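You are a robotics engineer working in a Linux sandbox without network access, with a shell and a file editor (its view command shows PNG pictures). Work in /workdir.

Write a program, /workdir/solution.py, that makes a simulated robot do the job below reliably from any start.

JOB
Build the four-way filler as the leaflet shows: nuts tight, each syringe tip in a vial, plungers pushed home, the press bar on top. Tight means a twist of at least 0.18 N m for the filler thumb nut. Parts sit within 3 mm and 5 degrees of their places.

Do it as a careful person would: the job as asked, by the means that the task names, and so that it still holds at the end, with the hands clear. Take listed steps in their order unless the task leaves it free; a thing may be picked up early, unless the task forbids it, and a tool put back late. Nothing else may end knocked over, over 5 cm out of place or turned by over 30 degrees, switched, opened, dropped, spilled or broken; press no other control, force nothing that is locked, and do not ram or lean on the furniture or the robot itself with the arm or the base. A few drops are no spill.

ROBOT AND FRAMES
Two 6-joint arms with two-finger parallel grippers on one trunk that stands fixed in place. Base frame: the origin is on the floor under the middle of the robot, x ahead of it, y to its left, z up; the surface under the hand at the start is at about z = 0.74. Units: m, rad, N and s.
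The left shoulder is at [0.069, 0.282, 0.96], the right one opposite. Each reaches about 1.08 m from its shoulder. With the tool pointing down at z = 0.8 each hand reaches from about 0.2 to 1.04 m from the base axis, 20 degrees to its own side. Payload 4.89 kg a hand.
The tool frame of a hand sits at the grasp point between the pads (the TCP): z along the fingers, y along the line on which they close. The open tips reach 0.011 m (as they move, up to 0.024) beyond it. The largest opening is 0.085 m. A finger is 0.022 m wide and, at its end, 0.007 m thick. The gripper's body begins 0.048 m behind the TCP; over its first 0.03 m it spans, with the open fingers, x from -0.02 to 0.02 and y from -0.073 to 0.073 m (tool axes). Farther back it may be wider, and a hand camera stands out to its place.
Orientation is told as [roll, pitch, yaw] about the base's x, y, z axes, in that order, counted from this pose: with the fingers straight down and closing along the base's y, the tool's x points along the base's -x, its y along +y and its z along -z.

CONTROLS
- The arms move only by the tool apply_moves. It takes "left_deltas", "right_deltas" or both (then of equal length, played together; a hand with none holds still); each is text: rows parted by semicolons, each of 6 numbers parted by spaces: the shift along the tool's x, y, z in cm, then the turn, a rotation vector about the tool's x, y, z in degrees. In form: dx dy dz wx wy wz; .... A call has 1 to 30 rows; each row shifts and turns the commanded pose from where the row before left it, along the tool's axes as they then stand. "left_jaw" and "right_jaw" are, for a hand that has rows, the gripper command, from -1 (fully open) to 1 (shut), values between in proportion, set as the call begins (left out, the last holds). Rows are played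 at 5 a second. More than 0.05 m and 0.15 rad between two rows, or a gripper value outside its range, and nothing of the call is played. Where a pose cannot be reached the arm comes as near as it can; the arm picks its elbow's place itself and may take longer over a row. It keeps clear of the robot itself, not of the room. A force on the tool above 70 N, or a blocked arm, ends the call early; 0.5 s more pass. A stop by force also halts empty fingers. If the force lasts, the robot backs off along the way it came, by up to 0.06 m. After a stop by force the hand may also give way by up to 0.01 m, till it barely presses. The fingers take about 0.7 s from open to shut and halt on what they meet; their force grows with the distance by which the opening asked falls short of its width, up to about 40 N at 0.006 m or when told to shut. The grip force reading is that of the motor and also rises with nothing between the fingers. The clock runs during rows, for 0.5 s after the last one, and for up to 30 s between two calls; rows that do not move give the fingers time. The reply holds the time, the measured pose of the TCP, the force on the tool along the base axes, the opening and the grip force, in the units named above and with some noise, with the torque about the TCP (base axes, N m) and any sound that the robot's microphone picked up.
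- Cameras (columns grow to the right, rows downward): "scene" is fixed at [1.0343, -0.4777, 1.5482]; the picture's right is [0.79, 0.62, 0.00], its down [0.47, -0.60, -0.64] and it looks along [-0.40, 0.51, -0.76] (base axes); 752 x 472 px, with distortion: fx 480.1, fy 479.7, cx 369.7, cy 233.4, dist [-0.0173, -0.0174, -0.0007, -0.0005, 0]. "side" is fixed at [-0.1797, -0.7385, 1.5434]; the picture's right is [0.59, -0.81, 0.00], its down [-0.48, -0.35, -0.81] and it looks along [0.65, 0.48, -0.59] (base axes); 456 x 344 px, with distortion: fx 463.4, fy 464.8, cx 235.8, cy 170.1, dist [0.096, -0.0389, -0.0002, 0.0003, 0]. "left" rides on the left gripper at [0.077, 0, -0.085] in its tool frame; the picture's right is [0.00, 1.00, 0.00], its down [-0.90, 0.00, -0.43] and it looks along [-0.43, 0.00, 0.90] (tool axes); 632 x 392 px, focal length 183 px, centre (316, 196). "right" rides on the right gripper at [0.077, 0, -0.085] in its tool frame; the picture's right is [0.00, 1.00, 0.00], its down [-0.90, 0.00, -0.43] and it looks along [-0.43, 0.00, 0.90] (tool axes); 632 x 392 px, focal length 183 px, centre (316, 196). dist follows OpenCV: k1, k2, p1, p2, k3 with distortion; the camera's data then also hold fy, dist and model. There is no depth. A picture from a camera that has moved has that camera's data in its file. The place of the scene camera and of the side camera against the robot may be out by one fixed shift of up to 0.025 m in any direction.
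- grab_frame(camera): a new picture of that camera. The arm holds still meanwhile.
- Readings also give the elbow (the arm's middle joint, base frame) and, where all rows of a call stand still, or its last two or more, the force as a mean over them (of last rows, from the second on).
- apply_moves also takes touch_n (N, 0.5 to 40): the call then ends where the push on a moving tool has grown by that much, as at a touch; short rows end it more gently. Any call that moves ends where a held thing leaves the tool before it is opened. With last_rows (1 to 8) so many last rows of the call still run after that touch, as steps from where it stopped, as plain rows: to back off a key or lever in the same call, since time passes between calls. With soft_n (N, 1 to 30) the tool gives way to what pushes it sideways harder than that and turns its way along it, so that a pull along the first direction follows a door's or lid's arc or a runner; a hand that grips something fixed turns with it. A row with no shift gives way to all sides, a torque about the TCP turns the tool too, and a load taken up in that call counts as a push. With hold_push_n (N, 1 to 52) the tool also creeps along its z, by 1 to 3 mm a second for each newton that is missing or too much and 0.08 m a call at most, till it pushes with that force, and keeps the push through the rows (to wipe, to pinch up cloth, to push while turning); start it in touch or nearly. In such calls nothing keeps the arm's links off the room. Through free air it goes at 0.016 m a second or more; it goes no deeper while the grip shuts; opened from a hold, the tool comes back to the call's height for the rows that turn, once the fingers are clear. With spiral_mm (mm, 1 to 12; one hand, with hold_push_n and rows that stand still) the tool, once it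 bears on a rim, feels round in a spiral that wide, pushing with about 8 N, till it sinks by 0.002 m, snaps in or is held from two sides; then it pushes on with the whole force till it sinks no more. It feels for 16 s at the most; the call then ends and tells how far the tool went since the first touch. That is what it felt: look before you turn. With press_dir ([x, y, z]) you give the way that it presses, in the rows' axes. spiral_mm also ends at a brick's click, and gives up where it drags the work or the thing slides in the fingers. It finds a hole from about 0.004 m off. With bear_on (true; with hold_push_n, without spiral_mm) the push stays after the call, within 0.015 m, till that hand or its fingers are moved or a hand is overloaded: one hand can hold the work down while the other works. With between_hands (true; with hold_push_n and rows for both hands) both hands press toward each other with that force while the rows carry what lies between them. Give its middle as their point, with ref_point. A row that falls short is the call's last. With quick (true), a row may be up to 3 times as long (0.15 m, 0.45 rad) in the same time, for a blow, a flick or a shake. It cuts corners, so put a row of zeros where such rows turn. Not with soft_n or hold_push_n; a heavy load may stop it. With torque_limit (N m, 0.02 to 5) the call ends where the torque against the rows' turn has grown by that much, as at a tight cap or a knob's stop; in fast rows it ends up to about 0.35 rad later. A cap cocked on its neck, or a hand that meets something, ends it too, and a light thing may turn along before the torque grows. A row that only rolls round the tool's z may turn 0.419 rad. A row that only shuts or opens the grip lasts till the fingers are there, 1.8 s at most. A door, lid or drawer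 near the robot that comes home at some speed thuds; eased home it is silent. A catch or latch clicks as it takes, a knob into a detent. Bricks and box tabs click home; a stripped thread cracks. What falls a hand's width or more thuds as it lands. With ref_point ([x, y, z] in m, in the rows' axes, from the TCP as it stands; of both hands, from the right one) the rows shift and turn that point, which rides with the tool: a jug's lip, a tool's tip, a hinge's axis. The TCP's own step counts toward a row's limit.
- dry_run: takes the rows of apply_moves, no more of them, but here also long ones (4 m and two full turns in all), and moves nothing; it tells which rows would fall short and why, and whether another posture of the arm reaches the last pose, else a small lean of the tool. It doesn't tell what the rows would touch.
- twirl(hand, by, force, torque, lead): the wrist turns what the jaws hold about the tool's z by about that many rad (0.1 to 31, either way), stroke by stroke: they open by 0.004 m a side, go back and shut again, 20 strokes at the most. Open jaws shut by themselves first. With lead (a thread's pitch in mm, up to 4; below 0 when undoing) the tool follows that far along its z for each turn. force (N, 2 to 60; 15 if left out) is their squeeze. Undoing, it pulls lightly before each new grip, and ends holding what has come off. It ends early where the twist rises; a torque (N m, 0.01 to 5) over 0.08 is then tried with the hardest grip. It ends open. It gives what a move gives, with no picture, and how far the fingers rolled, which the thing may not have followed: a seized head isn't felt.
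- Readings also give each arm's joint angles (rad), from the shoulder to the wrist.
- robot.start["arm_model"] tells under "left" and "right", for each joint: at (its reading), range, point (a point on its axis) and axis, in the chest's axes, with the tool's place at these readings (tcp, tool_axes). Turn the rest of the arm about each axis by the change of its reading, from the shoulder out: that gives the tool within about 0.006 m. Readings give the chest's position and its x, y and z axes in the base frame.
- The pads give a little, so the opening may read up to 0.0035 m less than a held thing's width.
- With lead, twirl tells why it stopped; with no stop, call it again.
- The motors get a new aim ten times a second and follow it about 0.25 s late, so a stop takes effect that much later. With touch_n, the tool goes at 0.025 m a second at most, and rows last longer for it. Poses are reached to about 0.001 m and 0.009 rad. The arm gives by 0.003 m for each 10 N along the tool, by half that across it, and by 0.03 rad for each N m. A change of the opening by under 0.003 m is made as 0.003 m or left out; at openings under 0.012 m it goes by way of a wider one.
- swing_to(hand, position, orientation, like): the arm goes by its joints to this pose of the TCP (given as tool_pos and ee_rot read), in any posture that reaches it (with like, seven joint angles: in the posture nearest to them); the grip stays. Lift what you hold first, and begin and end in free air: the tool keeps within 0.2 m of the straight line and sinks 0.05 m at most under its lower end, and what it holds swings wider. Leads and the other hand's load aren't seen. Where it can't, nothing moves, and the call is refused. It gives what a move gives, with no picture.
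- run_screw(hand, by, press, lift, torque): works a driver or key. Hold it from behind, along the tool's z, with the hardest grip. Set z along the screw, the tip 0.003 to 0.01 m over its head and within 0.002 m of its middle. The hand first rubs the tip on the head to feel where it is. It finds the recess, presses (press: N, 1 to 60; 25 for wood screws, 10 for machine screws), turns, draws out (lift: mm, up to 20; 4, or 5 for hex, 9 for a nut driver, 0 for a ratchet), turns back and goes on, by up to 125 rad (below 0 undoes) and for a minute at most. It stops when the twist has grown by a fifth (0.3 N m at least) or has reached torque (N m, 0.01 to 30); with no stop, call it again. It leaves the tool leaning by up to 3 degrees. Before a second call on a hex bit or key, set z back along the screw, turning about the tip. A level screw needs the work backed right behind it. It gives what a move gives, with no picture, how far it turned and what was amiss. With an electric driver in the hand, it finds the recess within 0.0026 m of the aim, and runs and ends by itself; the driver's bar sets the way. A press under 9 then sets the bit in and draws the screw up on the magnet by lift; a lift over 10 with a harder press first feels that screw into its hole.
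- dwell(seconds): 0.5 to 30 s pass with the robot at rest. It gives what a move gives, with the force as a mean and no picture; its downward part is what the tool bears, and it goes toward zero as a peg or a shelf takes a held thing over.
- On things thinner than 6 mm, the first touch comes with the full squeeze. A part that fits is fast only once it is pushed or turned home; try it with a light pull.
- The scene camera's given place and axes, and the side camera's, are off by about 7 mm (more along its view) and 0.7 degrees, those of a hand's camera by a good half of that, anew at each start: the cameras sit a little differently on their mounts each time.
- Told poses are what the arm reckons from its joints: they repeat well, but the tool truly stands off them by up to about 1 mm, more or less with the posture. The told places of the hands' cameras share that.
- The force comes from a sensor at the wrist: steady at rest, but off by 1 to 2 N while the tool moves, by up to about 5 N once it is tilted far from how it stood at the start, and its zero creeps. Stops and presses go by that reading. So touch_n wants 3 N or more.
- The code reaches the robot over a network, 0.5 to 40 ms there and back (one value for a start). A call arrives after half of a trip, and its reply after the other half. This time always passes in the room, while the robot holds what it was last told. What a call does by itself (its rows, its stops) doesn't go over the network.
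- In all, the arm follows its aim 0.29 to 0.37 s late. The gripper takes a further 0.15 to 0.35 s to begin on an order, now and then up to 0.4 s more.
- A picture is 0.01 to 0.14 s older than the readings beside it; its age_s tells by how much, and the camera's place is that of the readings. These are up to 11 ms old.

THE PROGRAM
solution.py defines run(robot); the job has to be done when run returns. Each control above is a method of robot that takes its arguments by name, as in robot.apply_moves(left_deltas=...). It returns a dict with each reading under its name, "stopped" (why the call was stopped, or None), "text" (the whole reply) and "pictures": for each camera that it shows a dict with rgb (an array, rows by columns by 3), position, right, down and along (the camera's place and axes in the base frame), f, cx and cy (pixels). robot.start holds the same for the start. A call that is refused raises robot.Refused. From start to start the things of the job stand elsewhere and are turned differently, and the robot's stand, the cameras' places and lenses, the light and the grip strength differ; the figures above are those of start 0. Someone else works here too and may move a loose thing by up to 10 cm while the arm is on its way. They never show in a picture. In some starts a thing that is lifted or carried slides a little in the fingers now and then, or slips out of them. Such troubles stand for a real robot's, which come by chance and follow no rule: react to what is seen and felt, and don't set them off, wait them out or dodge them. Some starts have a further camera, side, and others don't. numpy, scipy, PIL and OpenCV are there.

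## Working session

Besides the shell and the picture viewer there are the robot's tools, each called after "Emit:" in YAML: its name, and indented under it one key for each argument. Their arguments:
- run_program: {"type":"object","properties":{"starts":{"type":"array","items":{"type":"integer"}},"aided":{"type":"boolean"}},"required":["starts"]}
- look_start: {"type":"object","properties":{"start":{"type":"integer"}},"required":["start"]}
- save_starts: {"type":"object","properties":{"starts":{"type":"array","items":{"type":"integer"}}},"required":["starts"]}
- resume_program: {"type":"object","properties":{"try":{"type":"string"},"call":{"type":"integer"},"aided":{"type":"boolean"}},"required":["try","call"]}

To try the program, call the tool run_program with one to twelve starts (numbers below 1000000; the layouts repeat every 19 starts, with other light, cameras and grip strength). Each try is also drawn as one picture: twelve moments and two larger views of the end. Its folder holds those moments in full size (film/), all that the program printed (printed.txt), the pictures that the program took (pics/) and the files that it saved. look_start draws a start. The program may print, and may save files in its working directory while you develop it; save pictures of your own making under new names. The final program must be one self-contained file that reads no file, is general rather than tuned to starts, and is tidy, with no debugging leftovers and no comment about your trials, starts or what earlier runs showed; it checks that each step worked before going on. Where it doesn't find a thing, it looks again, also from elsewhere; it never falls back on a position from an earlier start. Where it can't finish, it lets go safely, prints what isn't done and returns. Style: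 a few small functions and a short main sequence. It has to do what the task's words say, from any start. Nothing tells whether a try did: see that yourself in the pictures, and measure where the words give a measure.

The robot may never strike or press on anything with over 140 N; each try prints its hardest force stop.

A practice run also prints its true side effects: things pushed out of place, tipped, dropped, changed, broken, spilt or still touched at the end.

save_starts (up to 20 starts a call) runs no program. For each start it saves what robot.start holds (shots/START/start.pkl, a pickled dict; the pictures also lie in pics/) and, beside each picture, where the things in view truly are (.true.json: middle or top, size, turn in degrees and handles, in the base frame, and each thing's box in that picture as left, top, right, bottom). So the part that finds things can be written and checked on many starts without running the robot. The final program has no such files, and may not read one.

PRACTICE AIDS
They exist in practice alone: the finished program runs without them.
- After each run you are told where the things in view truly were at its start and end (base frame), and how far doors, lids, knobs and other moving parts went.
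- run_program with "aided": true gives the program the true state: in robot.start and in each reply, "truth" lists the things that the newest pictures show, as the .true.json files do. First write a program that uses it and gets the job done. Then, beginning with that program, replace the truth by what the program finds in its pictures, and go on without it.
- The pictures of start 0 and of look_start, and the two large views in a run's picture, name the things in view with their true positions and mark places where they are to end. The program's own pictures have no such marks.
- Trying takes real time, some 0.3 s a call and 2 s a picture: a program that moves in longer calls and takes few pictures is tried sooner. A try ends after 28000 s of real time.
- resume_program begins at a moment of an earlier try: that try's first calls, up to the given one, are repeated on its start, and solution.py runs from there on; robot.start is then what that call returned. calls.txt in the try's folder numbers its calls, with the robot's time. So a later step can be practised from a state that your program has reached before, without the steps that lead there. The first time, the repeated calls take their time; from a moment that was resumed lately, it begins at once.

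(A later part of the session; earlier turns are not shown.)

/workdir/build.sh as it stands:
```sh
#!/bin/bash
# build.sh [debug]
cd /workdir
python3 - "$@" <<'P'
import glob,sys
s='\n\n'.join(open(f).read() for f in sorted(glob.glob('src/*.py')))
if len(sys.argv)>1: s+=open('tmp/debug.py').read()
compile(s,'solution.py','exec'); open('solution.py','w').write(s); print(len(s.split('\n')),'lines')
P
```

```bash
cd /workdir && cat src/e_job.py; cat tmp/debug.py
```

```text
# ------------------------------------------------------------------ the bench

class Bench:
    """What is known of the table, and the hands that work at it."""

    def __init__(self, robot):
        self.hands = [Hand(robot, "left"), Hand(robot, "right")]
        self.things, self.base, self.top = [], None, None
        self.racks, self.felt = np.full((2, *GRID), TABLE, np.float32)
        self.calibrated = False
        self.part = self.seat = None        # the part in work and the seat meant for it
        self.phantoms = []                  # finds that a closer look did not bear out

    @property
    def mounted(self):
        return [thing for thing in self.things if thing.seat is not None]

    def vacant(self):
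        """The kinds and seats that are still to be filled, in the leaflet's order."""
        return [(kind, frame((place / 1000, 0, kind.level))) for kind in PARTS
                for place in kind.places[sum(thing.kind is kind and thing.done for thing in self.things):]]

    def relief(self, *without):
        gone = [*without, *(hand.load for hand in self.hands)]
        return Relief([thing for thing in self.things if thing not in gone], self.racks, self.felt)

    def rise(self, hand):
        hand.move(self.relief().clear(hand, hand.aim[None])[0])

    def go(self, hand, goal):
        """Brings a hand over a pose, as low as is safe, once the other one is out of the way."""
        relief = self.relief()
        for other in self.hands:
            if other is not hand and apart(other.pose, other.home) > 0.02:
                other.move(*relief.route(other, other.home))
        hand.move(*relief.route(hand, goal))

    def look_around(self, point, count, hands):
        """Close views of a point, by the nearest of the hands."""
        hand = min(hands, key=lambda hand: abs(point[1] - 0.42 * hand.side) + 0.1 * (apart(hand.pose, hand.home) < 0.02))
        hand.opening, views = 0.085, []
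        for tool in viewpoints(self.relief(), hand, point, count):
            self.go(hand, tool)
            views.append(hand.look())
        return views

    def scan(self):
        """Views of the whole table from above."""
        views = []
        for hand in self.hands:
            hand.opening = 0.085
            stations = [(x, y) for y, order in ((0.48, 1), (0.28, -1), (0.08, 1)) for x in (0.5, 0.69, 0.89)[::order]]
            for x, y in stations:
                self.go(hand, frame((x, y * hand.side, 1.035), pitch=-15 * (x > 0.8)) @ DOWN)
                views.append(hand.look())
        return views

    def survey(self):
        """Finds everything that is not mounted yet; looks closely where the part in work was last."""
        views = (self.trace(self.part) if self.part else []) + self.scan()
        self.identify(views)
        if not self.calibrated:
            self.calibrate()
            self.identify(views)

    def trace(self, part):
        """Close views of where a part was last; notes whether it has ended in its seat."""
        home = self.base.pose @ self.seat
        near = apart(part.pose, home) < 0.015
        part.pose = home if near else shifted(part.pose, z=-max(headroom(self.relief(part), part), 0))
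        views = self.look_around(part.middle, 3, self.hands)
        part.seat = self.seat if near and in_seat(views, part.kind, home) else None
        return views

    def calibrate(self):
        """Learns how each hand's camera sits, from close views of the base."""
        for hand in self.hands:
            views = self.look_around(self.base.middle, 5, [hand])
            self.base.pose, support = fit(views, BASE, self.base.pose, LEVEL, reach=6, hands=[hand])
            if support < 0.7:
                raise Setback("the base is not where it was")
        self.calibrated = True

    def identify(self, views):
        """Makes a new list of the things on the table from views of all of it."""
        def account(*things):
            self.things += things
            for view in views:
                view.cover(self.things)

        mounted, self.things = self.mounted, []
        account()
        self.top, bare = find_table(views)
        account(find_leaflet(views, self.top, bare))
        pose = max(search(views, BASE, 0, False), key=lambda one: one[0])[1]
        if not self.calibrated:
            self.base = Thing(BASE, fit(views, BASE, pose, LEVEL, reach=6, hands=self.hands)[0])
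        self.things += [self.base, *mounted]
        pose = pose @ frame(yaw=180 * (pose[:3, 0] @ self.base.pose[:3, 0] < 0))
        if self.calibrated and norm(untwist(inv(pose) @ self.base.pose) * (1, 1, 1, 0, 0, 0.1)) > 0.005:
            self.shift_base(pose)
        account()
        for kind in (PLATE, BAR, UPRIGHT, PLUNGER, BARREL, NUT, VIAL):
            account(*self.find(views, kind, len(kind.places) - sum(thing.kind is kind for thing in mounted)))
        self.racks = find_racks(views)

    def find(self, views, kind, count):
        """So many loose parts of a kind: as they are supplied and, failing that, fallen."""
        if not count:
            return []
        found = search(views, kind, count, False)
        troubled = self.part and self.part.kind is kind and self.part.seat is None
        if troubled:
            found.append(refine(views, kind, self.part.pose))
        if troubled or len(likeliest(kind, found, count, self.phantoms)) < count:
            found += search(views, kind, count, True)
        return likeliest(kind, found, count, self.phantoms)

    def examine(self, part):
        """Finds how a part lies, from several sides."""
        views = self.look_around(part.middle, 3, self.hands)
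        for view in views:
            view.cover([thing for thing in self.things if thing is not part])
        found = [refine(views, part.kind, part.pose)] + search(views, part.kind, -1, False) + search(views, part.kind, -1, True)
        found = likeliest(part.kind, found, 1, [])
        if not found:
            self.phantoms.append(part)
            raise Setback(f"the {part.kind.name} is not where it was")
        part.pose = found[0].pose

    def shift_base(self, pose):
        self.base.pose = pose
        for thing in self.mounted:
            thing.pose = pose @ thing.seat

    def track_base(self, view, load):
        """Follows the filler in a close view, by its plate once that is on."""
        guide = next((thing for thing in self.mounted if thing.kind is PLATE), self.base)
        view.hide([load] + [thing for thing in self.mounted if thing.middle[2] > guide.middle[2] or thing.kind is BARREL])
        if len(outline(view, guide.kind, guide.pose)[0]) < 25:
            return
        pose, support = fit([view], guide.kind, guide.pose, LEVEL, reach=4)
        if support < 0.4:
            raise Setback("the base is not where it was")
        step = untwist(inv(guide.pose) @ pose)
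        self.shift_base(guide.pose @ twist(step if norm(step[:2]) > 0.003 else step / 2) @ inv(guide.pose) @ self.base.pose)


# ------------------------------------------------------------------ handling

LATTICE = sorted((np.array([i + j / 2, j * 0.866]) for i, j in product(range(-5, 6), repeat=2)), key=norm)[:55]
PADS = frame((0, 0, 0.015))


def reach_for(bench, part, grip, leeway):
    """Brings the open fingers around a part, after a last look at it; returns the tool pose of the grip."""
    hand = grip.hand
    hand.opening = grip.width + leeway
    bench.go(hand, grip.start @ grip.tool)
    score, pose = refine([hand.look()], part.kind, grip.start, level=True)
    if score < 0.5 or apart(pose, grip.start) > 0.012:
        raise Setback(f"the {part.kind.name} is not where it was")
    part.pose, tool = pose, pose @ grip.tool
    hand.move(shifted(tool, z=hand.aim[2, 3] - tool[2, 3]))
    if hand.lower(tool, 5, slow=0.003) > 0.003:
        for finger in gripper(hand.gap)[:2]:
            corners = carry(hand.pose, finger)
            fill(bench.felt, cells(corners), corners[:, 2].min() + 0.002)
        raise Setback(f"the fingers met something over the {part.kind.name}")
    return tool


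def pick(bench, part, grip, leeway=0.012):
    """Takes hold of a part."""
    hand, tool = grip.hand, reach_for(bench, part, grip, leeway)
    hand.set_jaws(0)
    if not -0.004 < hand.gap - grip.width < 0.0025:
        bench.phantoms += [part] * (hand.gap < 0.003)
        hand.set_jaws(grip.width + leeway)
        raise Setback(f"the fingers did not close on the {part.kind.name}")
    askew = untwist(inv(hand.pose @ PADS) @ tool @ PADS) * (1, 0, 1, 0, 1, 0)
    hand.load, hand.origin, hand.hold = part, part.pose, PADS @ twist(askew) @ inv(grip.tool @ PADS)


def release(bench, hand, leeways=(0.03, 0.016)):
    """Opens the fingers as wide as there is room for."""
    near = widened(bench.relief().all, 0.002)
    roomy = [more for more in leeways if depth(near, carry(hand.pose, hand_skin(round(1000 * (hand.gap + more))))) < 0]
    part, hand.load = hand.load, None
    part.pose = hand.pose @ hand.hold
    hand.set_jaws(hand.gap + max(roomy, default=0.008 if leeways else 0.005))


def see_load(hand, view):
    """Finds whether the part sits otherwise in the fingers than it was taken."""
    kind, start = hand.load.kind, hand.pose @ hand.hold
    pose, support = fit([view], kind, start, IN_HAND, hand.pose @ PADS)
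    shift = norm(Thing(kind, pose).middle - Thing(kind, start).middle)
    if support > 0.6 and (kind is PLUNGER or lean(hand.origin) > 5 or shift > 0.003):
        hand.hold = inv(hand.pose) @ pose
    hand.load.pose = hand.pose @ hand.hold


def probe(hand, tool, clearance):
    """Steps over to a tool pose at which the part would meet the seat's rim; returns how high over it it stops."""
    over = max(tool[2, 3] + 0.003, hand.aim[2, 3] + clearance)
    hand.move(shifted(hand.aim, z=over - hand.aim[2, 3]), shifted(tool, z=over - tool[2, 3]))
    return hand.lower(shifted(tool, z=-0.0045), 3, slow=0.012 + hand.load.kind.slide) - 0.0045


def peck(hand, goal, entry, play):
    """Feels for the seat around the pose in which the part would be home; returns the tool pose for that."""
    hold = hand.hold
    for offset in LATTICE:
        height = probe(hand, shifted(goal, *offset * play, entry) @ inv(hold), 0.002 * offset.any())
        if height > 0.003:
            slide = probe(hand, shifted(goal, *0.005 * goal[:2, 0], entry) @ inv(hold), min(entry, 0.02) + 0.003)
            if not -0.003 < slide < 0.045:
                raise Setback(f"something is in the way of the {hand.load.kind.name}")
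            hold = hand.hold = inv(hand.pose) @ shifted(hand.pose @ hold, z=-slide)
            height = probe(hand, shifted(goal, *offset * play, entry) @ inv(hold), 0.002)
        if height < -0.003:
            return shifted(goal, *offset * play) @ inv(hold)
    raise Setback(f"the {hand.load.kind.name} did not go into its seat")


def insert(bench, part, grip):
    """Carries the part over its seat, feels it in and lets go."""
    hand, kind, goal = grip.hand, part.kind, inv(bench.base.pose) @ grip.goal
    bench.go(hand, grip.goal @ inv(hand.hold))
    view = hand.look()
    see_load(hand, view)
    if kind is not PLATE:
        bench.track_base(view, part)
    tool = peck(hand, bench.base.pose @ goal, kind.entry, kind.play)
    if hand.lower(shifted(tool, z=grip.short or -0.007), 6, slow=0.011) < 0.003 and not grip.short:
        raise Setback(f"there is no seat under the {kind.name}")
    release(bench, hand)
    part.pose, part.seat = bench.base.pose @ bench.seat, bench.seat


def set_down(bench, hand, pose):
    """Puts what the hand holds on the table or into a rack."""
    kind = hand.load.kind
    bench.go(hand, pose @ inv(hand.hold))
    see_load(hand, hand.look())
    racked = standing(kind, pose) and pose[2, 3] > TABLE + 0.003
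    tool = peck(hand, pose, 0.026, 0.001) if racked else pose @ inv(hand.hold)
    hand.lower(shifted(tool, z=-0.005), 3, slow=0.009 + kind.slide)
    release(bench, hand)
    bench.rise(hand)


def let_go(bench):
    """Puts back what a hand still holds, or else down on a free spot, and lifts the hands clear."""
    for hand in bench.hands:
        with suppress(Setback):
            if hand.load:
                set_down(bench, hand, hand.origin)
        with suppress(Setback):
            if hand.load:
                kind, held = hand.load.kind, hand.pose @ hand.hold
                spot, _ = next(free_spots(bench.relief(), bench.top, kind, held[:2, 3]))
                set_down(bench, hand, shifted(held, *spot - held[:2, 3], -hover(kind, held)))
        with suppress(Setback):
            if hand.load:
                release(bench, hand)
            bench.rise(hand)


def press(hand, plunger):
    """Pushes a plunger home with the shut fingertips."""
    top = plunger.pose[:3, 3] + (0, 0, PLUNGER.points[:, 2].max())
    tip = np.array([np.clip(-0.07 * hand.aim[2, 0], -0.011, 0.011), 0, fingertip(0)])
    tool = shifted(hand.aim, *(top - carry(hand.aim, tip[None])[0]))
    hand.snapped = False
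    hand.move(shifted(hand.aim, z=tool[2, 3] + 0.02 - hand.aim[2, 3]))
    hand.set_jaws(0)
    hand.move(shifted(tool, z=0.02))
    proud = hand.lower(shifted(tool, z=-0.006), 4, slow=0.011) - 0.006
    for force in (20, 35, 50):
        if proud < -0.003 or hand.snapped:
            break
        hand.play([hand.aim] * 8, hold_push_n=force, press_dir=list(-hand.aim[2, :3]))
        proud = hand.pose[2, 3] - tool[2, 3]
    hand.move(shifted(hand.pose, z=0.02))
    hand.aim = hand.pose
    if not -0.003 < proud < 0.002:
        raise Setback("the plunger is not home")


def tighten(hand, nut):
    """Runs a nut that sits on its stud down the thread till it is tight."""
    hand.set_jaws(0.036)
    hand.move(shifted(hand.aim, *(nut.pose[:2, 3] - hand.aim[:2, 3])))
    for _ in range(6):
        hand.call(hand.robot.twirl, hand=hand.name, by=31, force=15, torque=0.25, lead=1.0)
        hand.opening = hand.gap
        if "twist" in hand.stopped:
            nut.pose, nut.seat = shifted(nut.pose, z=-0.006), shifted(nut.seat, z=-0.006)
            return
    raise Setback("the nut did not get tight")


def drag_base(bench):
    """Draws the base nearer where the arms could not turn the nuts on it."""
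    for _ in range(6):
        if shortfall(bench.base.pose) < 0.003 or any(thing.kind is UPRIGHT for thing in bench.mounted):
            return
        grip = plan_drag(bench.relief(bench.base, *bench.mounted), bench.top, bench.hands, bench.base.pose)
        if grip is None:
            return
        hand = grip.hand
        pick(bench, bench.base, grip, leeway=0.005)
        try:
            hand.move(shifted(hand.aim, z=0.0005))
            hand.move(grip.goal @ inv(hand.hold), step=0.008)
            hand.play([hand.aim] * 4, soft_n=1)
        finally:
            if hand.load:
                release(bench, hand, ())
        bench.shift_base(bench.base.pose)
        bench.rise(hand)
        views = bench.look_around(bench.base.middle, 3, [hand])
        pose = max(search(views, BASE, -1, False), key=lambda one: one[0])[1]
        bench.shift_base(pose @ frame(yaw=180 * (pose[:3, 0] @ bench.base.pose[:3, 0] < 0)))


def choose(bench, kind):
    """The loose part of a kind that is nearest to the seat and can be gripped, and the grip."""
    goal = bench.base.pose @ bench.seat
    loose = [thing for thing in bench.things if thing.kind is kind and thing.seat is None]
    for part in sorted(loose, key=lambda thing: (thing is not bench.part, apart(thing.pose, goal))):
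        bench.part = part
        if not standing(kind, part.pose):
            bench.examine(part)
        grip = plan(bench.relief(part), bench.top, bench.hands, part, goal)
        if grip:
            return part, grip
    bench.felt[:] = TABLE
    raise Setback(f"no {kind.name} is within reach" if loose else f"no {kind.name} is to be seen")


def check(bench, hand, part):
    """Lifts the hand off a part that it has mounted and sees that the part stays behind."""
    bench.rise(hand)
    in_seat([hand.look()], part.kind, part.pose)


def fetch(bench, kind):
    """Brings a part into its seat, by way of the table where it needs a new grip; returns the hand that did it."""
    for _ in range(4):
        part, grip = choose(bench, kind)
        pick(bench, part, grip)
        if grip.seated:
            insert(bench, part, grip)
            return grip.hand
        set_down(bench, grip.hand, grip.goal)
    raise Setback(f"no grip takes the {kind.name} to its seat")


def return_to(bench, part):
    """Brings a hand back to a part that is in its seat already."""
    grip = plan(bench.relief(part), bench.top, bench.hands, part, part.pose)
    if grip is None:
        raise Setback(f"the {part.kind.name} is out of reach")
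    reach_for(bench, part, grip, 0.01)
    return grip.hand


def mount(bench, kind, seat):
    """Fills one seat, unless a part has ended there already, and makes the part fast."""
    bench.seat = seat
    lodged = bench.part is not None and bench.part.seat is not None
    if not lodged or kind in (NUT, PLUNGER):
        hand = return_to(bench, bench.part) if lodged else fetch(bench, kind)
        if kind is NUT:
            tighten(hand, bench.part)
        if kind is PLUNGER:
            press(hand, bench.part)
        check(bench, hand, bench.part)
    bench.part.done, bench.part, bench.felt[:] = True, None, TABLE


def run(robot):
    bench = Bench(robot)
    setbacks = 0
    while bench.vacant() and setbacks < 10:
        try:
            bench.survey()
            for kind, seat in bench.vacant():
                drag_base(bench)
                mount(bench, kind, seat)
                setbacks = 0
        except Setback as setback:
            print("Setback:", setback)
            setbacks += 1
            let_go(bench)
    for hand in bench.hands:
        with suppress(Setback):
            bench.go(hand, hand.home)
    if bench.vacant():
        print("Not mounted:", ", ".join(kind.name for kind, _ in bench.vacant()))


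# ---- development logging
import pickle as _pk, sys as _sys, traceback as _tb, time as _tm
np.set_printoptions(suppress=True, linewidth=200, precision=1)
_D = dict(truth=[], n=0, views=[], fits=[], t=0, calls=0, depth=0)
_logf = open('log.txt', 'w')
def _log(*a): print(f"{_D['calls']:4d} {_D['t']:5.0f}", *a, file=_logf, flush=True)
def _mm(v): return np.array2string(np.asarray(v) * 1000, precision=1, suppress_small=True)
_print = print
def print(*a, **k):
    if 'file' not in k: _log('PRINT', *a)
    _print(*a, **k)
def _true(kind, pose, truth=None):
    pts = kind.points; c = carry(pose, ((pts.min(0) + pts.max(0)) / 2)[None])[0]
    T = [t for t in (truth or _D['truth'] or []) if t['name'].split()[-1] == kind.name]
    if not T: return ''
    t = min(T, key=lambda t: norm(c - t['centre']))
    return f"err{_mm(c - t['centre'])} tilt {lean(pose):.1f}/{t['tilt']}" + (f" yaw {(heading(pose) - t['yaw'] + 90) % 180 - 90:.1f}" if kind.turns == 2 else '')
class _Robot:
    def __init__(s, r): s.r = r; s.start = r.start; s.Refused = r.Refused
    def __getattr__(s, n):
        def f(**k):
            _D['calls'] += 1
            o = getattr(s.r, n)(**k); _D['t'] = o.get('t', _D['t']); _D['last'] = o
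            if 'truth' in o and n == 'grab_frame': _D['truth'] = o['truth']
            if _D['calls'] > 3000: raise RuntimeError('too many calls')
            heard = [l for l in o['text'].split('\n') if 'heard' in l]
            if heard or n == 'twirl' or (o.get('stopped') and ('touch_n' not in k or 'left the' in o['stopped'])):
                _log('  *', n, (o.get('stopped') or '')[:110], *([_mm(o[h+'_tool_pos']) for h in ('left', 'right') if h+'_deltas' in k]), *heard, *[l[:150] for l in o['text'].split('\n') if n == 'twirl' and 'roll' in l])
            return o
        return f
_look = Hand.look
def _l(s):
    v = _look(s); v.no = len(_D['views'])
    _D['views'].append(dict(hand=s.name, pose=s.pose, gap=s.gap, eye=s.eye, truth=_D['truth'], call=_D['calls'], colour=s.table_colour)); return v
Hand.look = _l
_fit = fit
def fit(views, kind, start, spread, axes=None, reach=5, floor=0.0, hands=()):
    pose, sup = _fit(views, kind, start, spread, axes, reach, floor, hands)
    who = _sys._getframe(1).f_code.co_name; who = _sys._getframe(2).f_code.co_name if who == 'refine' else who
    if who not in ('search', '<listcomp>'):
        _D['fits'].append(dict(who=who, views=[v.no for v in views], kind=kind.name, start=start, spread=spread, axes=axes, reach=reach, floor=floor, pose=pose))
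        mv = Thing(kind, pose).middle - Thing(kind, start).middle
        _log(f'  fit {who} {kind.name} v{views[-1].no} sup {sup:.2f} pl {plainness(views, kind, pose):.2f} moved{_mm(mv)}', _true(kind, pose), *[_mm(untwist(h.eye)) for h in hands])
    return pose, sup
def _wrap(name, after=None, before=None, owner=None):
    g = owner.__dict__[name] if owner else globals()[name]
    def f(*a, **k):
        if before: _log(name, before(*a, **k))
        r = g(*a, **k)
        if after: _log(name, after(r, *a, **k))
        return r
    setattr(owner, name, f) if owner else globals().__setitem__(name, f)
_wrap('mount', before=lambda b, k, p: f'======== {k.name} {p[0,3]*1000:.0f}')
_gs = lambda g, *a: g and f'{g.hand.name} w{g.width*1000:.0f} tilt {180-lean(g.start@g.tool):.0f}/{180-lean(g.goal@g.tool):.0f} seated {g.seated} short {g.short*1000:.0f} from{_mm(g.start[:3,3])} lean {lean(g.start):.0f} to{_mm(g.goal[:3,3])}'
_wrap('plan', _gs); _wrap('plan_drag', _gs)
_wrap('pick', lambda r, b, p, g, **k: f'gap {g.hand.gap*1000:.1f} off{_mm(untwist(g.hand.hold @ g.tool)[:3])}')
_lower = Hand.lower
def _lo(s, goal, force, slow=0.006):
    r = _lower(s, goal, force, slow); _D.setdefault('low', []).append(f"{r*1000:.1f}{'!' if s.stopped else ''}"); return r
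Hand.lower = _lo
def _lows(): return ' '.join(_D.pop('low', []))
_peck = peck
def peck(hand, goal, entry, play):
    tool = goal @ inv(hand.hold)
    _lows(); rec = dict(who='peck', kind=hand.load.kind.name, views=[len(_D['views']) - 1], tool=tool, hold=hand.hold, found=None); _D['fits'].append(rec)
    try: r = _peck(hand, goal, entry, play)
    finally: l = _lows().split(); _log('  peck', len(l), *l[:3], '..', *l[3:][-3:])
    rec['found'] = hand.pose; rec['n'] = len(l)
    _log('  in at', _mm(r[:3, 3] - tool[:3, 3])); return r
_wrap('release', before=lambda b, h, *a: f"{_lows()} F{_D['last'].get(h.name+'_ft_force')} M{_D['last'].get(h.name+'_moment')}")
_wrap('press', lambda r, *a: _lows()); _wrap('in_seat', lambda r, *a: r)
_lik = likeliest
def likeliest(kind, found, count, ph):
    r = _lik(kind, found, count, ph); more = _lik(kind, found, count + 1, ph)
    sc = lambda t: max(s for s, p in found if p is t.pose)
    _sys._getframe(1).f_code.co_name == 'find' and _D.get('lf') == (kind, len(found)) or _log('  found', kind.name, *[f'{sc(t):.2f}{_mm(t.middle).replace(" ",",").replace(",,",",")}L{lean(t.pose):.0f}' for t in more], _true(kind, r[0].pose) if count == 1 and r else ''); _D['lf'] = (kind, len(found)); return r
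_plan = plan
def plan(relief, top, hands, part, seat):
    b = _sys._getframe(1).f_locals['bench']; g = _plan(relief, top, hands, part, seat)
    _D['fits'].append(dict(who='plan', kind=part.kind.name, views=[len(_D['views']) - 1], part=b.things.index(part), seat=seat, ok=bool(g), things=[(t.kind.name, t.pose, t.seat) for t in b.things], maps=__import__('zlib').compress(_pk.dumps((b.racks, b.felt, b.top)))))
    return g
_run = run
def run(robot):
    t0 = _tm.time()
    try: _run(_Robot(robot))
    except Exception: _log(_tb.format_exc()); _print(_tb.format_exc()[-600:])
    _log('END', f'{_tm.time()-t0:.0f}s real')
    _pk.dump((_D['views'], _D['fits']), open('dbg.pkl', 'wb'))
```

```bash
cd /workdir && ./build.sh debug && python3 -m pyflakes solution.py 2>&1 | head; free -m; cat tmp/lg.sh; cat tmp/stats.py; ls runs | tail -20; df -h /workdir | tail -1
```

```text
1372 lines
python3.13: No module named pyflakes
               total        used        free      shared  buff/cache   available
Mem:            3984         359        3488          13         360        3625
Swap:              0           0           0
#!/bin/bash
# lg.sh run before after [pattern]: log lines around PRINTs
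grep -v "found \|find_leaflet" runs/$1/log.txt | grep -B$2 -A$3 -m${5:-3} "${4:-PRINT}" | cut -c1-170
# stats.py prefix : per kind: pick error, in-hand error before/after fit, pecks
import sys,glob,re,collections,numpy as np
S=collections.defaultdict(lambda:collections.defaultdict(list))
num=lambda s:np.array([float(x) for x in s.split()])
for f in sorted(glob.glob(f'runs/{sys.argv[1]}*/log.txt')):
    kind=None
    for l in open(f):
        k=re.search(r'======== (\w+)',l)
        if k: kind=k[1]
        k=re.search(r'fit (pick|see_load|track_base|\w*seat\w*) (\w+) v\d+ sup ([\d.]+) pl ([-\d.]+) moved\[(.*?)\] err\[(.*?)\]',l)
        if k:
            mv,e=num(k[5]),num(k[6])
            if np.linalg.norm(e)<15:
                S[kind][k[1]].append(np.hypot(*e[:2])); S[kind][k[1]+'_before'].append(np.hypot(*(e-mv)[:2]))
        k=re.search(r'  peck (\d+)',l)
        if k: S[kind]['pecks'].append(int(k[1]))
for kind,d in S.items():
    print(kind,*[f'{n} {np.median(d[n+"_before"]):.1f}>{np.median(d[n]):.1f}/{max(d[n+"_before"]):.1f}>{max(d[n]):.1f}' for n in d if n+'_before' in d],'pecks',sorted(d['pecks'])[::max(1,len(d['pecks'])//8)],max(d['pecks'],default=0))
023_start16
023_start17
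023_start18
024_start18
024_start3
024_start7
025_start0
025_start1
025_start12
025_start13
025_start16
025_start18
025_start2
025_start3
025_start5
025_start6
025_start8
025_start9
026_start1
027_start5
/dev/vda        252G  2.6G   79G   4% /
```

Emit:
run_program:
  starts: [0,1,5,6,8,9,12,13,16]
  aided: true

```text
start 0: the program ran to its end; ended at 1771 s after 575 calls; force stops 0; side effects: none; picture: runs/028_start0/film.png
truly, at the start (base frame, m): filler base middle [0.732, -0.034, 0.751], turned -92.0 degrees; filler upright middle [0.821, -0.266, 0.824], turned -102.0 degrees; filler upright middle [0.808, -0.328, 0.824], turned -102.0 degrees; syringe plate middle [0.603, -0.317, 0.76], turned -117.0 degrees; glass vial middle [0.65, 0.05, 0.773], turned 19.0 degrees; syringe barrel middle [0.764, 0.396, 0.789], turned -93.0 degrees; glass vial middle [0.58, 0.094, 0.773], turned -97.0 degrees; syringe barrel middle [0.762, 0.348, 0.789], turned -93.0 degrees; glass vial middle [0.912, 0.291, 0.773], turned -24.0 degrees; syringe barrel middle [0.759, 0.3, 0.789], turned -93.0 degrees; glass vial middle [0.954, 0.222, 0.773], turned 180.0 degrees; syringe barrel middle [0.756, 0.252, 0.789], turned -93.0 degrees; press bar middle [0.502, -0.324, 0.764], turned 42.0 degrees; filler thumb nut middle [0.503, 0.037, 0.748], turned 176.0 degrees; filler thumb nut middle [0.609, -0.016, 0.748], turned 121.0 degrees; filler plunger middle [0.661, 0.317, 0.791], turned -95.0 degrees
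truly, at the end (base frame, m): filler base middle [0.732, -0.034, 0.751], turned -92.0 degrees; filler upright middle [0.728, -0.139, 0.824], turned -93.0 degrees; filler upright middle [0.736, 0.071, 0.824], turned -93.0 degrees; syringe plate middle [0.731, -0.034, 0.885], turned -92.0 degrees; glass vial middle [0.729, -0.094, 0.779], turned 174.0 degrees; syringe barrel middle [0.733, 0.026, 0.848], turned -90.0 degrees; glass vial middle [0.731, -0.054, 0.779], turned -76.0 degrees; syringe barrel middle [0.731, -0.015, 0.848], turned -91.0 degrees; glass vial middle [0.734, 0.026, 0.779], turned 4.0 degrees; syringe barrel middle [0.732, -0.055, 0.848], turned -92.0 degrees; glass vial middle [0.732, -0.015, 0.779], turned -167.0 degrees; syringe barrel middle [0.731, -0.094, 0.848], turned -90.0 degrees; press bar middle [0.731, -0.034, 0.909], turned 89.0 degrees; filler thumb nut middle [0.736, 0.07, 0.897], turned 169.0 degrees; filler thumb nut middle [0.728, -0.139, 0.897], turned -27.0 degrees; filler plunger middle [0.733, 0.026, 0.86], turned 160.0 degrees
Setback: the nut slipped out of the fingers
Setback: the nut slipped out of the fingers

start 1: the program ran to its end; ended at 1417 s after 495 calls; force stops 0; side effects: none; picture: runs/028_start1/film.png
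truly, at the start (base frame, m): filler base middle [0.859, -0.097, 0.751], turned 92.0 degrees; filler upright middle [0.88, -0.338, 0.824], turned -90.0 degrees; filler upright middle [0.88, -0.402, 0.824], turned -90.0 degrees; syringe plate middle [0.768, -0.41, 0.76], turned -90.0 degrees; glass vial middle [0.917, 0.313, 0.773], turned 113.0 degrees; syringe barrel middle [0.88, 0.262, 0.789], turned -90.0 degrees; glass vial middle [0.949, 0.127, 0.773], turned -73.0 degrees; syringe barrel middle [0.88, 0.214, 0.789], turned -90.0 degrees; glass vial middle [0.649, -0.062, 0.773], turned 86.0 degrees; syringe barrel middle [0.88, 0.166, 0.789], turned -90.0 degrees; glass vial middle [0.879, 0.065, 0.773], turned -67.0 degrees; syringe barrel middle [0.88, 0.118, 0.789], turned -90.0 degrees; press bar middle [0.641, -0.453, 0.749], turned 84.0 degrees; filler thumb nut middle [0.716, 0.018, 0.748], turned -23.0 degrees; filler thumb nut middle [0.657, 0.018, 0.748], turned 52.0 degrees; filler plunger middle [0.78, 0.262, 0.791], turned -90.0 degrees
truly, at the end (base frame, m): filler base middle [0.847, -0.082, 0.751], turned 100.0 degrees; filler upright middle [0.865, -0.185, 0.824], turned -80.0 degrees; filler upright middle [0.829, 0.021, 0.824], turned -81.0 degrees; syringe plate middle [0.847, -0.082, 0.885], turned 101.0 degrees; glass vial middle [0.837, -0.023, 0.779], turned -58.0 degrees; syringe barrel middle [0.835, -0.022, 0.848], turned -82.0 degrees; glass vial middle [0.844, -0.063, 0.779], turned -94.0 degrees; syringe barrel middle [0.843, -0.062, 0.848], turned -81.0 degrees; glass vial middle [0.85, -0.102, 0.779], turned -89.0 degrees; syringe barrel middle [0.851, -0.101, 0.848], turned -78.0 degrees; glass vial middle [0.857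, -0.141, 0.779], turned -89.0 degrees; syringe barrel middle [0.857, -0.141, 0.848], turned -77.0 degrees; press bar middle [0.847, -0.082, 0.909], turned 101.0 degrees; filler thumb nut middle [0.865, -0.185, 0.897], turned 110.0 degrees; filler thumb nut middle [0.829, 0.021, 0.897], turned -96.0 degrees; filler plunger middle [0.835, -0.022, 0.86], turned -24.0 degrees

start 5: the program ran to its end; ended at 1819 s after 687 calls; force stops 0; side effects: none; picture: runs/028_start5/film.png
truly, at the start (base frame, m): filler base middle [0.819, -0.082, 0.751], turned -24.0 degrees; filler upright middle [0.933, -0.322, 0.824], turned -83.0 degrees; filler upright middle [0.94, -0.386, 0.824], turned -83.0 degrees; syringe plate middle [0.802, -0.46, 0.76], turned -81.0 degrees; glass vial middle [0.673, 0.098, 0.773], turned 117.0 degrees; syringe barrel middle [0.911, 0.256, 0.789], turned -74.0 degrees; glass vial middle [0.823, 0.263, 0.773], turned 110.0 degrees; syringe barrel middle [0.925, 0.21, 0.789], turned -74.0 degrees; glass vial middle [0.664, 0.043, 0.773], turned 130.0 degrees; syringe barrel middle [0.938, 0.164, 0.789], turned -74.0 degrees; glass vial middle [1.04, 0.121, 0.773], turned -140.0 degrees; syringe barrel middle [0.951, 0.118, 0.789], turned -74.0 degrees; press bar middle [0.677, -0.551, 0.752], turned -106.0 degrees; filler thumb nut middle [0.83, -0.214, 0.748], turned 168.0 degrees; filler thumb nut middle [1.024, -0.394, 0.748], turned -164.0 degrees; filler plunger middle [0.823, 0.205, 0.791], turned -86.0 degrees
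truly, at the end (base frame, m): filler base middle [0.788, -0.074, 0.751], turned -26.0 degrees; filler upright middle [0.694, -0.028, 0.824], turned -26.0 degrees; filler upright middle [0.882, -0.119, 0.824], turned -27.0 degrees; syringe plate middle [0.788, -0.073, 0.885], turned 154.0 degrees; glass vial middle [0.77, -0.064, 0.779], turned 91.0 degrees; syringe barrel middle [0.842, -0.099, 0.848], turned -25.0 degrees; glass vial middle [0.842, -0.1, 0.779], turned 154.0 degrees; syringe barrel middle [0.806, -0.081, 0.848], turned -26.0 degrees; glass vial middle [0.733, -0.047, 0.779], turned 64.0 degrees; syringe barrel middle [0.77, -0.064, 0.848], turned -30.0 degrees; glass vial middle [0.806, -0.082, 0.779], turned 136.0 degrees; syringe barrel middle [0.735, -0.047, 0.848], turned -31.0 degrees; press bar middle [0.788, -0.074, 0.909], turned -26.0 degrees; filler thumb nut middle [0.694, -0.028, 0.897], turned -65.0 degrees; filler thumb nut middle [0.882, -0.119, 0.897], turned 0.0 degrees; filler plunger middle [0.842, -0.099, 0.86], turned -43.0 degrees
Setback: the vial did not go into its seat
Setback: the plate slipped out of the fingers

start 6: the program ran to its end; ended at 1454 s after 479 calls; force stops 0; side effects: none; picture: runs/028_start6/film.png
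truly, at the start (base frame, m): filler base middle [0.831, -0.002, 0.751], turned -147.0 degrees; filler upright middle [0.899, -0.289, 0.824], turned -92.0 degrees; filler upright middle [0.898, -0.353, 0.824], turned -92.0 degrees; syringe plate middle [0.775, -0.268, 0.76], turned -90.0 degrees; glass vial middle [0.652, 0.083, 0.773], turned 156.0 degrees; syringe barrel middle [0.901, 0.341, 0.789], turned -92.0 degrees; glass vial middle [0.574, 0.047, 0.773], turned -81.0 degrees; syringe barrel middle [0.899, 0.293, 0.789], turned -92.0 degrees; glass vial middle [0.846, 0.313, 0.773], turned 48.0 degrees; syringe barrel middle [0.898, 0.245, 0.789], turned -92.0 degrees; glass vial middle [0.837, 0.427, 0.773], turned 119.0 degrees; syringe barrel middle [0.897, 0.197, 0.789], turned -92.0 degrees; press bar middle [0.625, -0.291, 0.749], turned 103.0 degrees; filler thumb nut middle [0.611, -0.147, 0.748], turned -99.0 degrees; filler thumb nut middle [0.653, 0.023, 0.748], turned 20.0 degrees; filler plunger middle [0.777, 0.299, 0.791], turned -103.0 degrees
truly, at the end (base frame, m): filler base middle [0.811, 0.018, 0.751], turned -129.0 degrees; filler upright middle [0.745, -0.064, 0.824], turned 51.0 degrees; filler upright middle [0.876, 0.101, 0.824], turned -129.0 degrees; syringe plate middle [0.81, 0.018, 0.885], turned -128.0 degrees; glass vial middle [0.773, -0.029, 0.779], turned -106.0 degrees; syringe barrel middle [0.848, 0.066, 0.848], turned -128.0 degrees; glass vial middle [0.798, 0.002, 0.779], turned -46.0 degrees; syringe barrel middle [0.823, 0.034, 0.848], turned -130.0 degrees; glass vial middle [0.823, 0.034, 0.779], turned 90.0 degrees; syringe barrel middle [0.798, 0.003, 0.848], turned -126.0 degrees; glass vial middle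 [0.848, 0.065, 0.779], turned 152.0 degrees; syringe barrel middle [0.773, -0.028, 0.848], turned -129.0 degrees; press bar middle [0.81, 0.018, 0.909], turned 52.0 degrees; filler thumb nut middle [0.876, 0.101, 0.897], turned -153.0 degrees; filler thumb nut middle [0.745, -0.064, 0.897], turned -142.0 degrees; filler plunger middle [0.848, 0.066, 0.86], turned 160.0 degrees

start 8: the program ran to its end; ended at 1567 s after 503 calls; force stops 0; side effects: none; picture: runs/028_start8/film.png
truly, at the start (base frame, m): filler base middle [0.912, -0.033, 0.751], turned -90.0 degrees; filler upright middle [0.873, -0.247, 0.824], turned -97.0 degrees; filler upright middle [0.865, -0.31, 0.824], turned -97.0 degrees; syringe plate middle [0.776, -0.349, 0.76], turned -88.0 degrees; glass vial middle [0.625, -0.015, 0.773], turned -3.0 degrees; syringe barrel middle [0.904, 0.348, 0.789], turned -80.0 degrees; glass vial middle [0.6, 0.051, 0.773], turned -48.0 degrees; syringe barrel middle [0.912, 0.301, 0.789], turned -80.0 degrees; glass vial middle [0.703, 0.395, 0.773], turned -58.0 degrees; syringe barrel middle [0.921, 0.254, 0.789], turned -80.0 degrees; glass vial middle [0.788, 0.385, 0.773], turned 154.0 degrees; syringe barrel middle [0.929, 0.206, 0.789], turned -80.0 degrees; press bar middle [0.648, -0.32, 0.755], turned 78.0 degrees; filler thumb nut middle [0.66, -0.004, 0.753], turned 121.0 degrees; filler thumb nut middle [0.61, -0.191, 0.748], turned -174.0 degrees; filler plunger middle [0.772, 0.287, 0.791], turned -83.0 degrees
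truly, at the end (base frame, m): filler base middle [0.868, -0.043, 0.751], turned -79.0 degrees; filler upright middle [0.848, 0.061, 0.824], turned -80.0 degrees; filler upright middle [0.887, -0.146, 0.824], turned -80.0 degrees; syringe plate middle [0.868, -0.043, 0.885], turned -79.0 degrees; syringe barrel middle [0.88, -0.101, 0.848], turned 101.0 degrees; syringe barrel middle [0.872, -0.062, 0.848], turned -78.0 degrees; glass vial middle [0.879, -0.102, 0.779], turned 144.0 degrees; syringe barrel middle [0.863, -0.022, 0.848], turned -79.0 degrees; glass vial middle [0.871, -0.063, 0.779], turned 64.0 degrees; syringe barrel middle [0.856, 0.017, 0.848], turned -87.0 degrees; press bar middle [0.867, -0.042, 0.909], turned -79.0 degrees; filler thumb nut middle [0.848, 0.061, 0.897], turned 144.0 degrees; filler thumb nut middle [0.887, -0.146, 0.897], turned 157.0 degrees; filler plunger middle [0.88, -0.101, 0.86], turned -28.0 degrees; filler plunger middle [0.872, -0.062, 0.86], turned 0.0 degrees; filler plunger middle [0.863, -0.022, 0.86], turned -16.0 degrees

start 9: the program ran to its end; ended at 1464 s after 465 calls; force stops 0; side effects: none; picture: runs/028_start9/film.png
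truly, at the start (base frame, m): filler base middle [0.689, -0.025, 0.751], turned -67.0 degrees; filler upright middle [0.756, -0.273, 0.824], turned -117.0 degrees; filler upright middle [0.727, -0.33, 0.824], turned -117.0 degrees; syringe plate middle [0.62, -0.318, 0.76], turned -92.0 degrees; glass vial middle [0.543, 0.105, 0.773], turned 63.0 degrees; syringe barrel middle [0.752, 0.393, 0.789], turned -101.0 degrees; glass vial middle [0.565, 0.438, 0.773], turned 15.0 degrees; syringe barrel middle [0.743, 0.346, 0.789], turned -101.0 degrees; glass vial middle [0.874, 0.287, 0.773], turned -75.0 degrees; syringe barrel middle [0.734, 0.298, 0.789], turned -101.0 degrees; glass vial middle [0.534, 0.045, 0.773], turned -80.0 degrees; syringe barrel middle [0.725, 0.251, 0.789], turned -101.0 degrees; press bar middle [0.465, -0.282, 0.749], turned 101.0 degrees; filler thumb nut middle [0.54, -0.168, 0.748], turned 90.0 degrees; filler thumb nut middle [0.536, -0.34, 0.755], turned 15.0 degrees; filler plunger middle [0.647, 0.372, 0.791], turned -85.0 degrees
truly, at the end (base frame, m): filler base middle [0.689, -0.025, 0.751], turned -67.0 degrees; filler upright middle [0.731, -0.121, 0.824], turned -67.0 degrees; filler upright middle [0.648, 0.072, 0.824], turned -68.0 degrees; syringe plate middle [0.689, -0.024, 0.885], turned 114.0 degrees; glass vial middle [0.697, -0.043, 0.779], turned -35.0 degrees; syringe barrel middle [0.665, 0.031, 0.848], turned -67.0 degrees; glass vial middle [0.665, 0.03, 0.779], turned 145.0 degrees; syringe barrel middle [0.681, -0.006, 0.848], turned 113.0 degrees; glass vial middle [0.682, -0.007, 0.779], turned -46.0 degrees; syringe barrel middle [0.697, -0.043, 0.848], turned 115.0 degrees; glass vial middle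 [0.712, -0.08, 0.779], turned -29.0 degrees; syringe barrel middle [0.713, -0.079, 0.848], turned 113.0 degrees; press bar middle [0.689, -0.025, 0.909], turned 114.0 degrees; filler thumb nut middle [0.731, -0.121, 0.897], turned 63.0 degrees; filler thumb nut middle [0.648, 0.072, 0.897], turned -74.0 degrees; filler plunger middle [0.665, 0.031, 0.86], turned 152.0 degrees
Setback: the fingers met something over the nut

start 12: the program ran to its end; ended at 1475 s after 473 calls; force stops 0; side effects: none; picture: runs/028_start12/film.png
truly, at the start (base frame, m): filler base middle [0.897, -0.046, 0.751], turned -122.0 degrees; filler upright middle [0.91, -0.318, 0.824], turned -61.0 degrees; filler upright middle [0.941, -0.374, 0.824], turned -61.0 degrees; syringe plate middle [0.818, -0.36, 0.76], turned -90.0 degrees; glass vial middle [0.767, 0.37, 0.773], turned 154.0 degrees; syringe barrel middle [0.968, 0.328, 0.789], turned -68.0 degrees; glass vial middle [0.714, -0.004, 0.773], turned 115.0 degrees; syringe barrel middle [0.986, 0.284, 0.789], turned -68.0 degrees; glass vial middle [0.909, 0.19, 0.773], turned 45.0 degrees; syringe barrel middle [1.004, 0.239, 0.789], turned -68.0 degrees; glass vial middle [0.683, 0.074, 0.773], turned -152.0 degrees; syringe barrel middle [1.022, 0.195, 0.789], turned -68.0 degrees; press bar middle [0.691, -0.35, 0.749], turned -101.0 degrees; filler thumb nut middle [0.765, -0.273, 0.748], turned 5.0 degrees; filler thumb nut middle [0.961, -0.222, 0.748], turned 127.0 degrees; filler plunger middle [0.852, 0.295, 0.791], turned -103.0 degrees
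truly, at the end (base frame, m): filler base middle [0.849, -0.042, 0.751], turned -95.0 degrees; filler upright middle [0.84, -0.146, 0.824], turned -95.0 degrees; filler upright middle [0.857, 0.063, 0.824], turned -95.0 degrees; syringe plate middle [0.849, -0.041, 0.885], turned -94.0 degrees; glass vial middle [0.854, 0.019, 0.779], turned 29.0 degrees; syringe barrel middle [0.852, 0.02, 0.848], turned -93.0 degrees; syringe barrel middle [0.85, -0.021, 0.848], turned -95.0 degrees; glass vial middle [0.85, -0.021, 0.779], turned -152.0 degrees; syringe barrel middle [0.848, -0.061, 0.848], turned -91.0 degrees; syringe barrel middle [0.844, -0.101, 0.848], turned -91.0 degrees; press bar middle [0.848, -0.04, 0.909], turned -94.0 degrees; filler thumb nut middle [0.857, 0.063, 0.897], turned -7.0 degrees; filler thumb nut middle [0.84, -0.146, 0.897], turned 28.0 degrees; filler plunger middle [0.852, 0.02, 0.86], turned 34.0 degrees; filler plunger middle [0.85, -0.021, 0.86], turned 143.0 degrees; filler plunger middle [0.847, -0.061, 0.86], turned -148.0 degrees

start 13: the program ran to its end; ended at 1262 s after 389 calls; force stops 0; side effects: none; picture: runs/028_start13/film.png
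truly, at the start (base frame, m): filler base middle [0.778, -0.247, 0.751], turned -180.0 degrees; filler upright middle [0.866, -0.426, 0.824], turned -99.0 degrees; filler upright middle [0.856, -0.489, 0.824], turned -99.0 degrees; syringe plate middle [0.722, -0.487, 0.76], turned -95.0 degrees; glass vial middle [0.935, 0.118, 0.773], turned 44.0 degrees; syringe barrel middle [0.797, 0.223, 0.789], turned -92.0 degrees; glass vial middle [0.619, 0.327, 0.773], turned -4.0 degrees; syringe barrel middle [0.795, 0.175, 0.789], turned -92.0 degrees; glass vial middle [0.771, -0.07, 0.773], turned -86.0 degrees; syringe barrel middle [0.793, 0.127, 0.789], turned -92.0 degrees; glass vial middle [0.665, 0.004, 0.773], turned 55.0 degrees; syringe barrel middle [0.791, 0.08, 0.789], turned -92.0 degrees; press bar middle [0.602, -0.437, 0.749], turned 63.0 degrees; filler thumb nut middle [0.852, -0.006, 0.748], turned -61.0 degrees; filler thumb nut middle [0.555, -0.134, 0.748], turned 46.0 degrees; filler plunger middle [0.694, 0.213, 0.791], turned -87.0 degrees
truly, at the end (base frame, m): filler base middle [0.778, -0.247, 0.751], turned -180.0 degrees; filler upright middle [0.673, -0.247, 0.824], turned -1.0 degrees; filler upright middle [0.883, -0.247, 0.824], turned -1.0 degrees; syringe plate middle [0.779, -0.247, 0.885], turned -180.0 degrees; glass vial middle [0.798, -0.247, 0.779], turned 131.0 degrees; syringe barrel middle [0.839, -0.247, 0.848], turned -180.0 degrees; glass vial middle [0.838, -0.247, 0.779], turned -148.0 degrees; syringe barrel middle [0.8, -0.247, 0.848], turned 170.0 degrees; glass vial middle [0.719, -0.247, 0.779], turned -172.0 degrees; syringe barrel middle [0.76, -0.248, 0.848], turned -180.0 degrees; glass vial middle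 [0.758, -0.247, 0.779], turned 61.0 degrees; syringe barrel middle [0.72, -0.247, 0.848], turned -179.0 degrees; press bar middle [0.779, -0.248, 0.909], turned -179.0 degrees; filler thumb nut middle [0.883, -0.247, 0.897], turned -90.0 degrees; filler thumb nut middle [0.673, -0.247, 0.897], turned 81.0 degrees; filler plunger middle [0.839, -0.247, 0.86], turned -131.0 degrees

start 16: the program ran to its end; ended at 1529 s after 520 calls; force stops 0; side effects: none; picture: runs/028_start16/film.png
truly, at the start (base frame, m): filler base middle [0.76, 0.019, 0.751], turned -95.0 degrees; filler upright middle [0.851, -0.204, 0.824], turned -75.0 degrees; filler upright middle [0.867, -0.265, 0.824], turned -75.0 degrees; syringe plate middle [0.722, -0.307, 0.76], turned -91.0 degrees; glass vial middle [0.588, 0.2, 0.773], turned -172.0 degrees; syringe barrel middle [0.798, 0.356, 0.789], turned -86.0 degrees; glass vial middle [0.888, 0.514, 0.773], turned 3.0 degrees; syringe barrel middle [0.801, 0.308, 0.789], turned -86.0 degrees; glass vial middle [0.585, 0.135, 0.773], turned 141.0 degrees; syringe barrel middle [0.805, 0.26, 0.789], turned -86.0 degrees; glass vial middle [0.529, -0.056, 0.773], turned -48.0 degrees; syringe barrel middle [0.809, 0.212, 0.789], turned -86.0 degrees; press bar middle [0.889, -0.057, 0.749], turned 85.0 degrees; filler thumb nut middle [0.65, 0.029, 0.748], turned -16.0 degrees; filler thumb nut middle [0.86, 0.069, 0.748], turned -93.0 degrees; filler plunger middle [0.702, 0.442, 0.791], turned -93.0 degrees
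truly, at the end (base frame, m): filler base middle [0.76, 0.019, 0.751], turned -95.0 degrees; filler upright middle [0.751, -0.086, 0.824], turned -96.0 degrees; filler upright middle [0.77, 0.123, 0.824], turned -96.0 degrees; syringe plate middle [0.76, 0.019, 0.885], turned -95.0 degrees; glass vial middle [0.763, 0.039, 0.779], turned -25.0 degrees; syringe barrel middle [0.765, 0.079, 0.848], turned 85.0 degrees; glass vial middle [0.766, 0.078, 0.779], turned -129.0 degrees; syringe barrel middle [0.762, 0.039, 0.848], turned -95.0 degrees; glass vial middle [0.758, -0.001, 0.779], turned -179.0 degrees; syringe barrel middle [0.758, -0.001, 0.848], turned -94.0 degrees; glass vial middle [0.755, -0.041, 0.779], turned 13.0 degrees; syringe barrel middle [0.756, -0.041, 0.848], turned -96.0 degrees; press bar middle [0.759, 0.018, 0.909], turned 86.0 degrees; filler thumb nut middle [0.751, -0.086, 0.897], turned 96.0 degrees; filler thumb nut middle [0.77, 0.123, 0.897], turned -51.0 degrees; filler plunger middle [0.765, 0.079, 0.86], turned 158.0 degrees
Setback: the nut is not where it was
```

```bash
cd /workdir && cp -r src tmp/src_028 && for s in 0 1 5 6 8 9 12 13 16; do tail -1 runs/028_start$s/log.txt; done; cat tmp/hist.py; grep -h "fit in_seat" runs/028_*/log.txt | awk '{k=$5; n[k]++; s=$8+$10; if(!(k in mn)||s<mn[k])mn[k]=s; if(s>mx[k])mx[k]=s} END{for(k in n)print k,n[k],mn[k],mx[k]}'; grep -c "in_seat False" runs/028_*/log.txt
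```

```text
 575  1771 END 1729s real
 495  1417 END 1526s real
 687  1819 END 1873s real
 479  1454 END 1529s real
 503  1567 END 1619s real
 465  1464 END 1551s real
 473  1474 END 1532s real
 389  1262 END 1363s real
 520  1529 END 1685s real
# hist.py rundir name : how things of that name moved (truth) from view to view
import sys,pickle,numpy as np
V,F=pickle.load(open(sys.argv[1]+'/dbg.pkl','rb')); prev=[]
for i,v in enumerate(V):
    T=[t for t in v['truth'] or [] if t['name'].split()[-1]==sys.argv[2]]
    new=[t for t in T if not any(np.linalg.norm(np.subtract(t['centre'],p['centre']))<.0012 and abs((t['yaw']-p['yaw']+180)%360-180)<3 for p in prev)]
    if new and i: print('v',i,'call',v['call'],*[f"{np.round(np.array(t['centre'])*1000,1)} y{t['yaw']} t{t['tilt']};" for t in new])
    prev+=new
nut 18 0.68 1.63
plate 9 1.66 1.86
upright 18 1.55 2
plunger 36 0 1.36
vial 36 0.65 1.67
bar 9 1.67 2.05
runs/028_start0/log.txt:5
runs/028_start1/log.txt:8
runs/028_start12/log.txt:8
runs/028_start13/log.txt:4
runs/028_start16/log.txt:6
runs/028_start5/log.txt:5
runs/028_start6/log.txt:3
runs/028_start8/log.txt:9
runs/028_start9/log.txt:6
```

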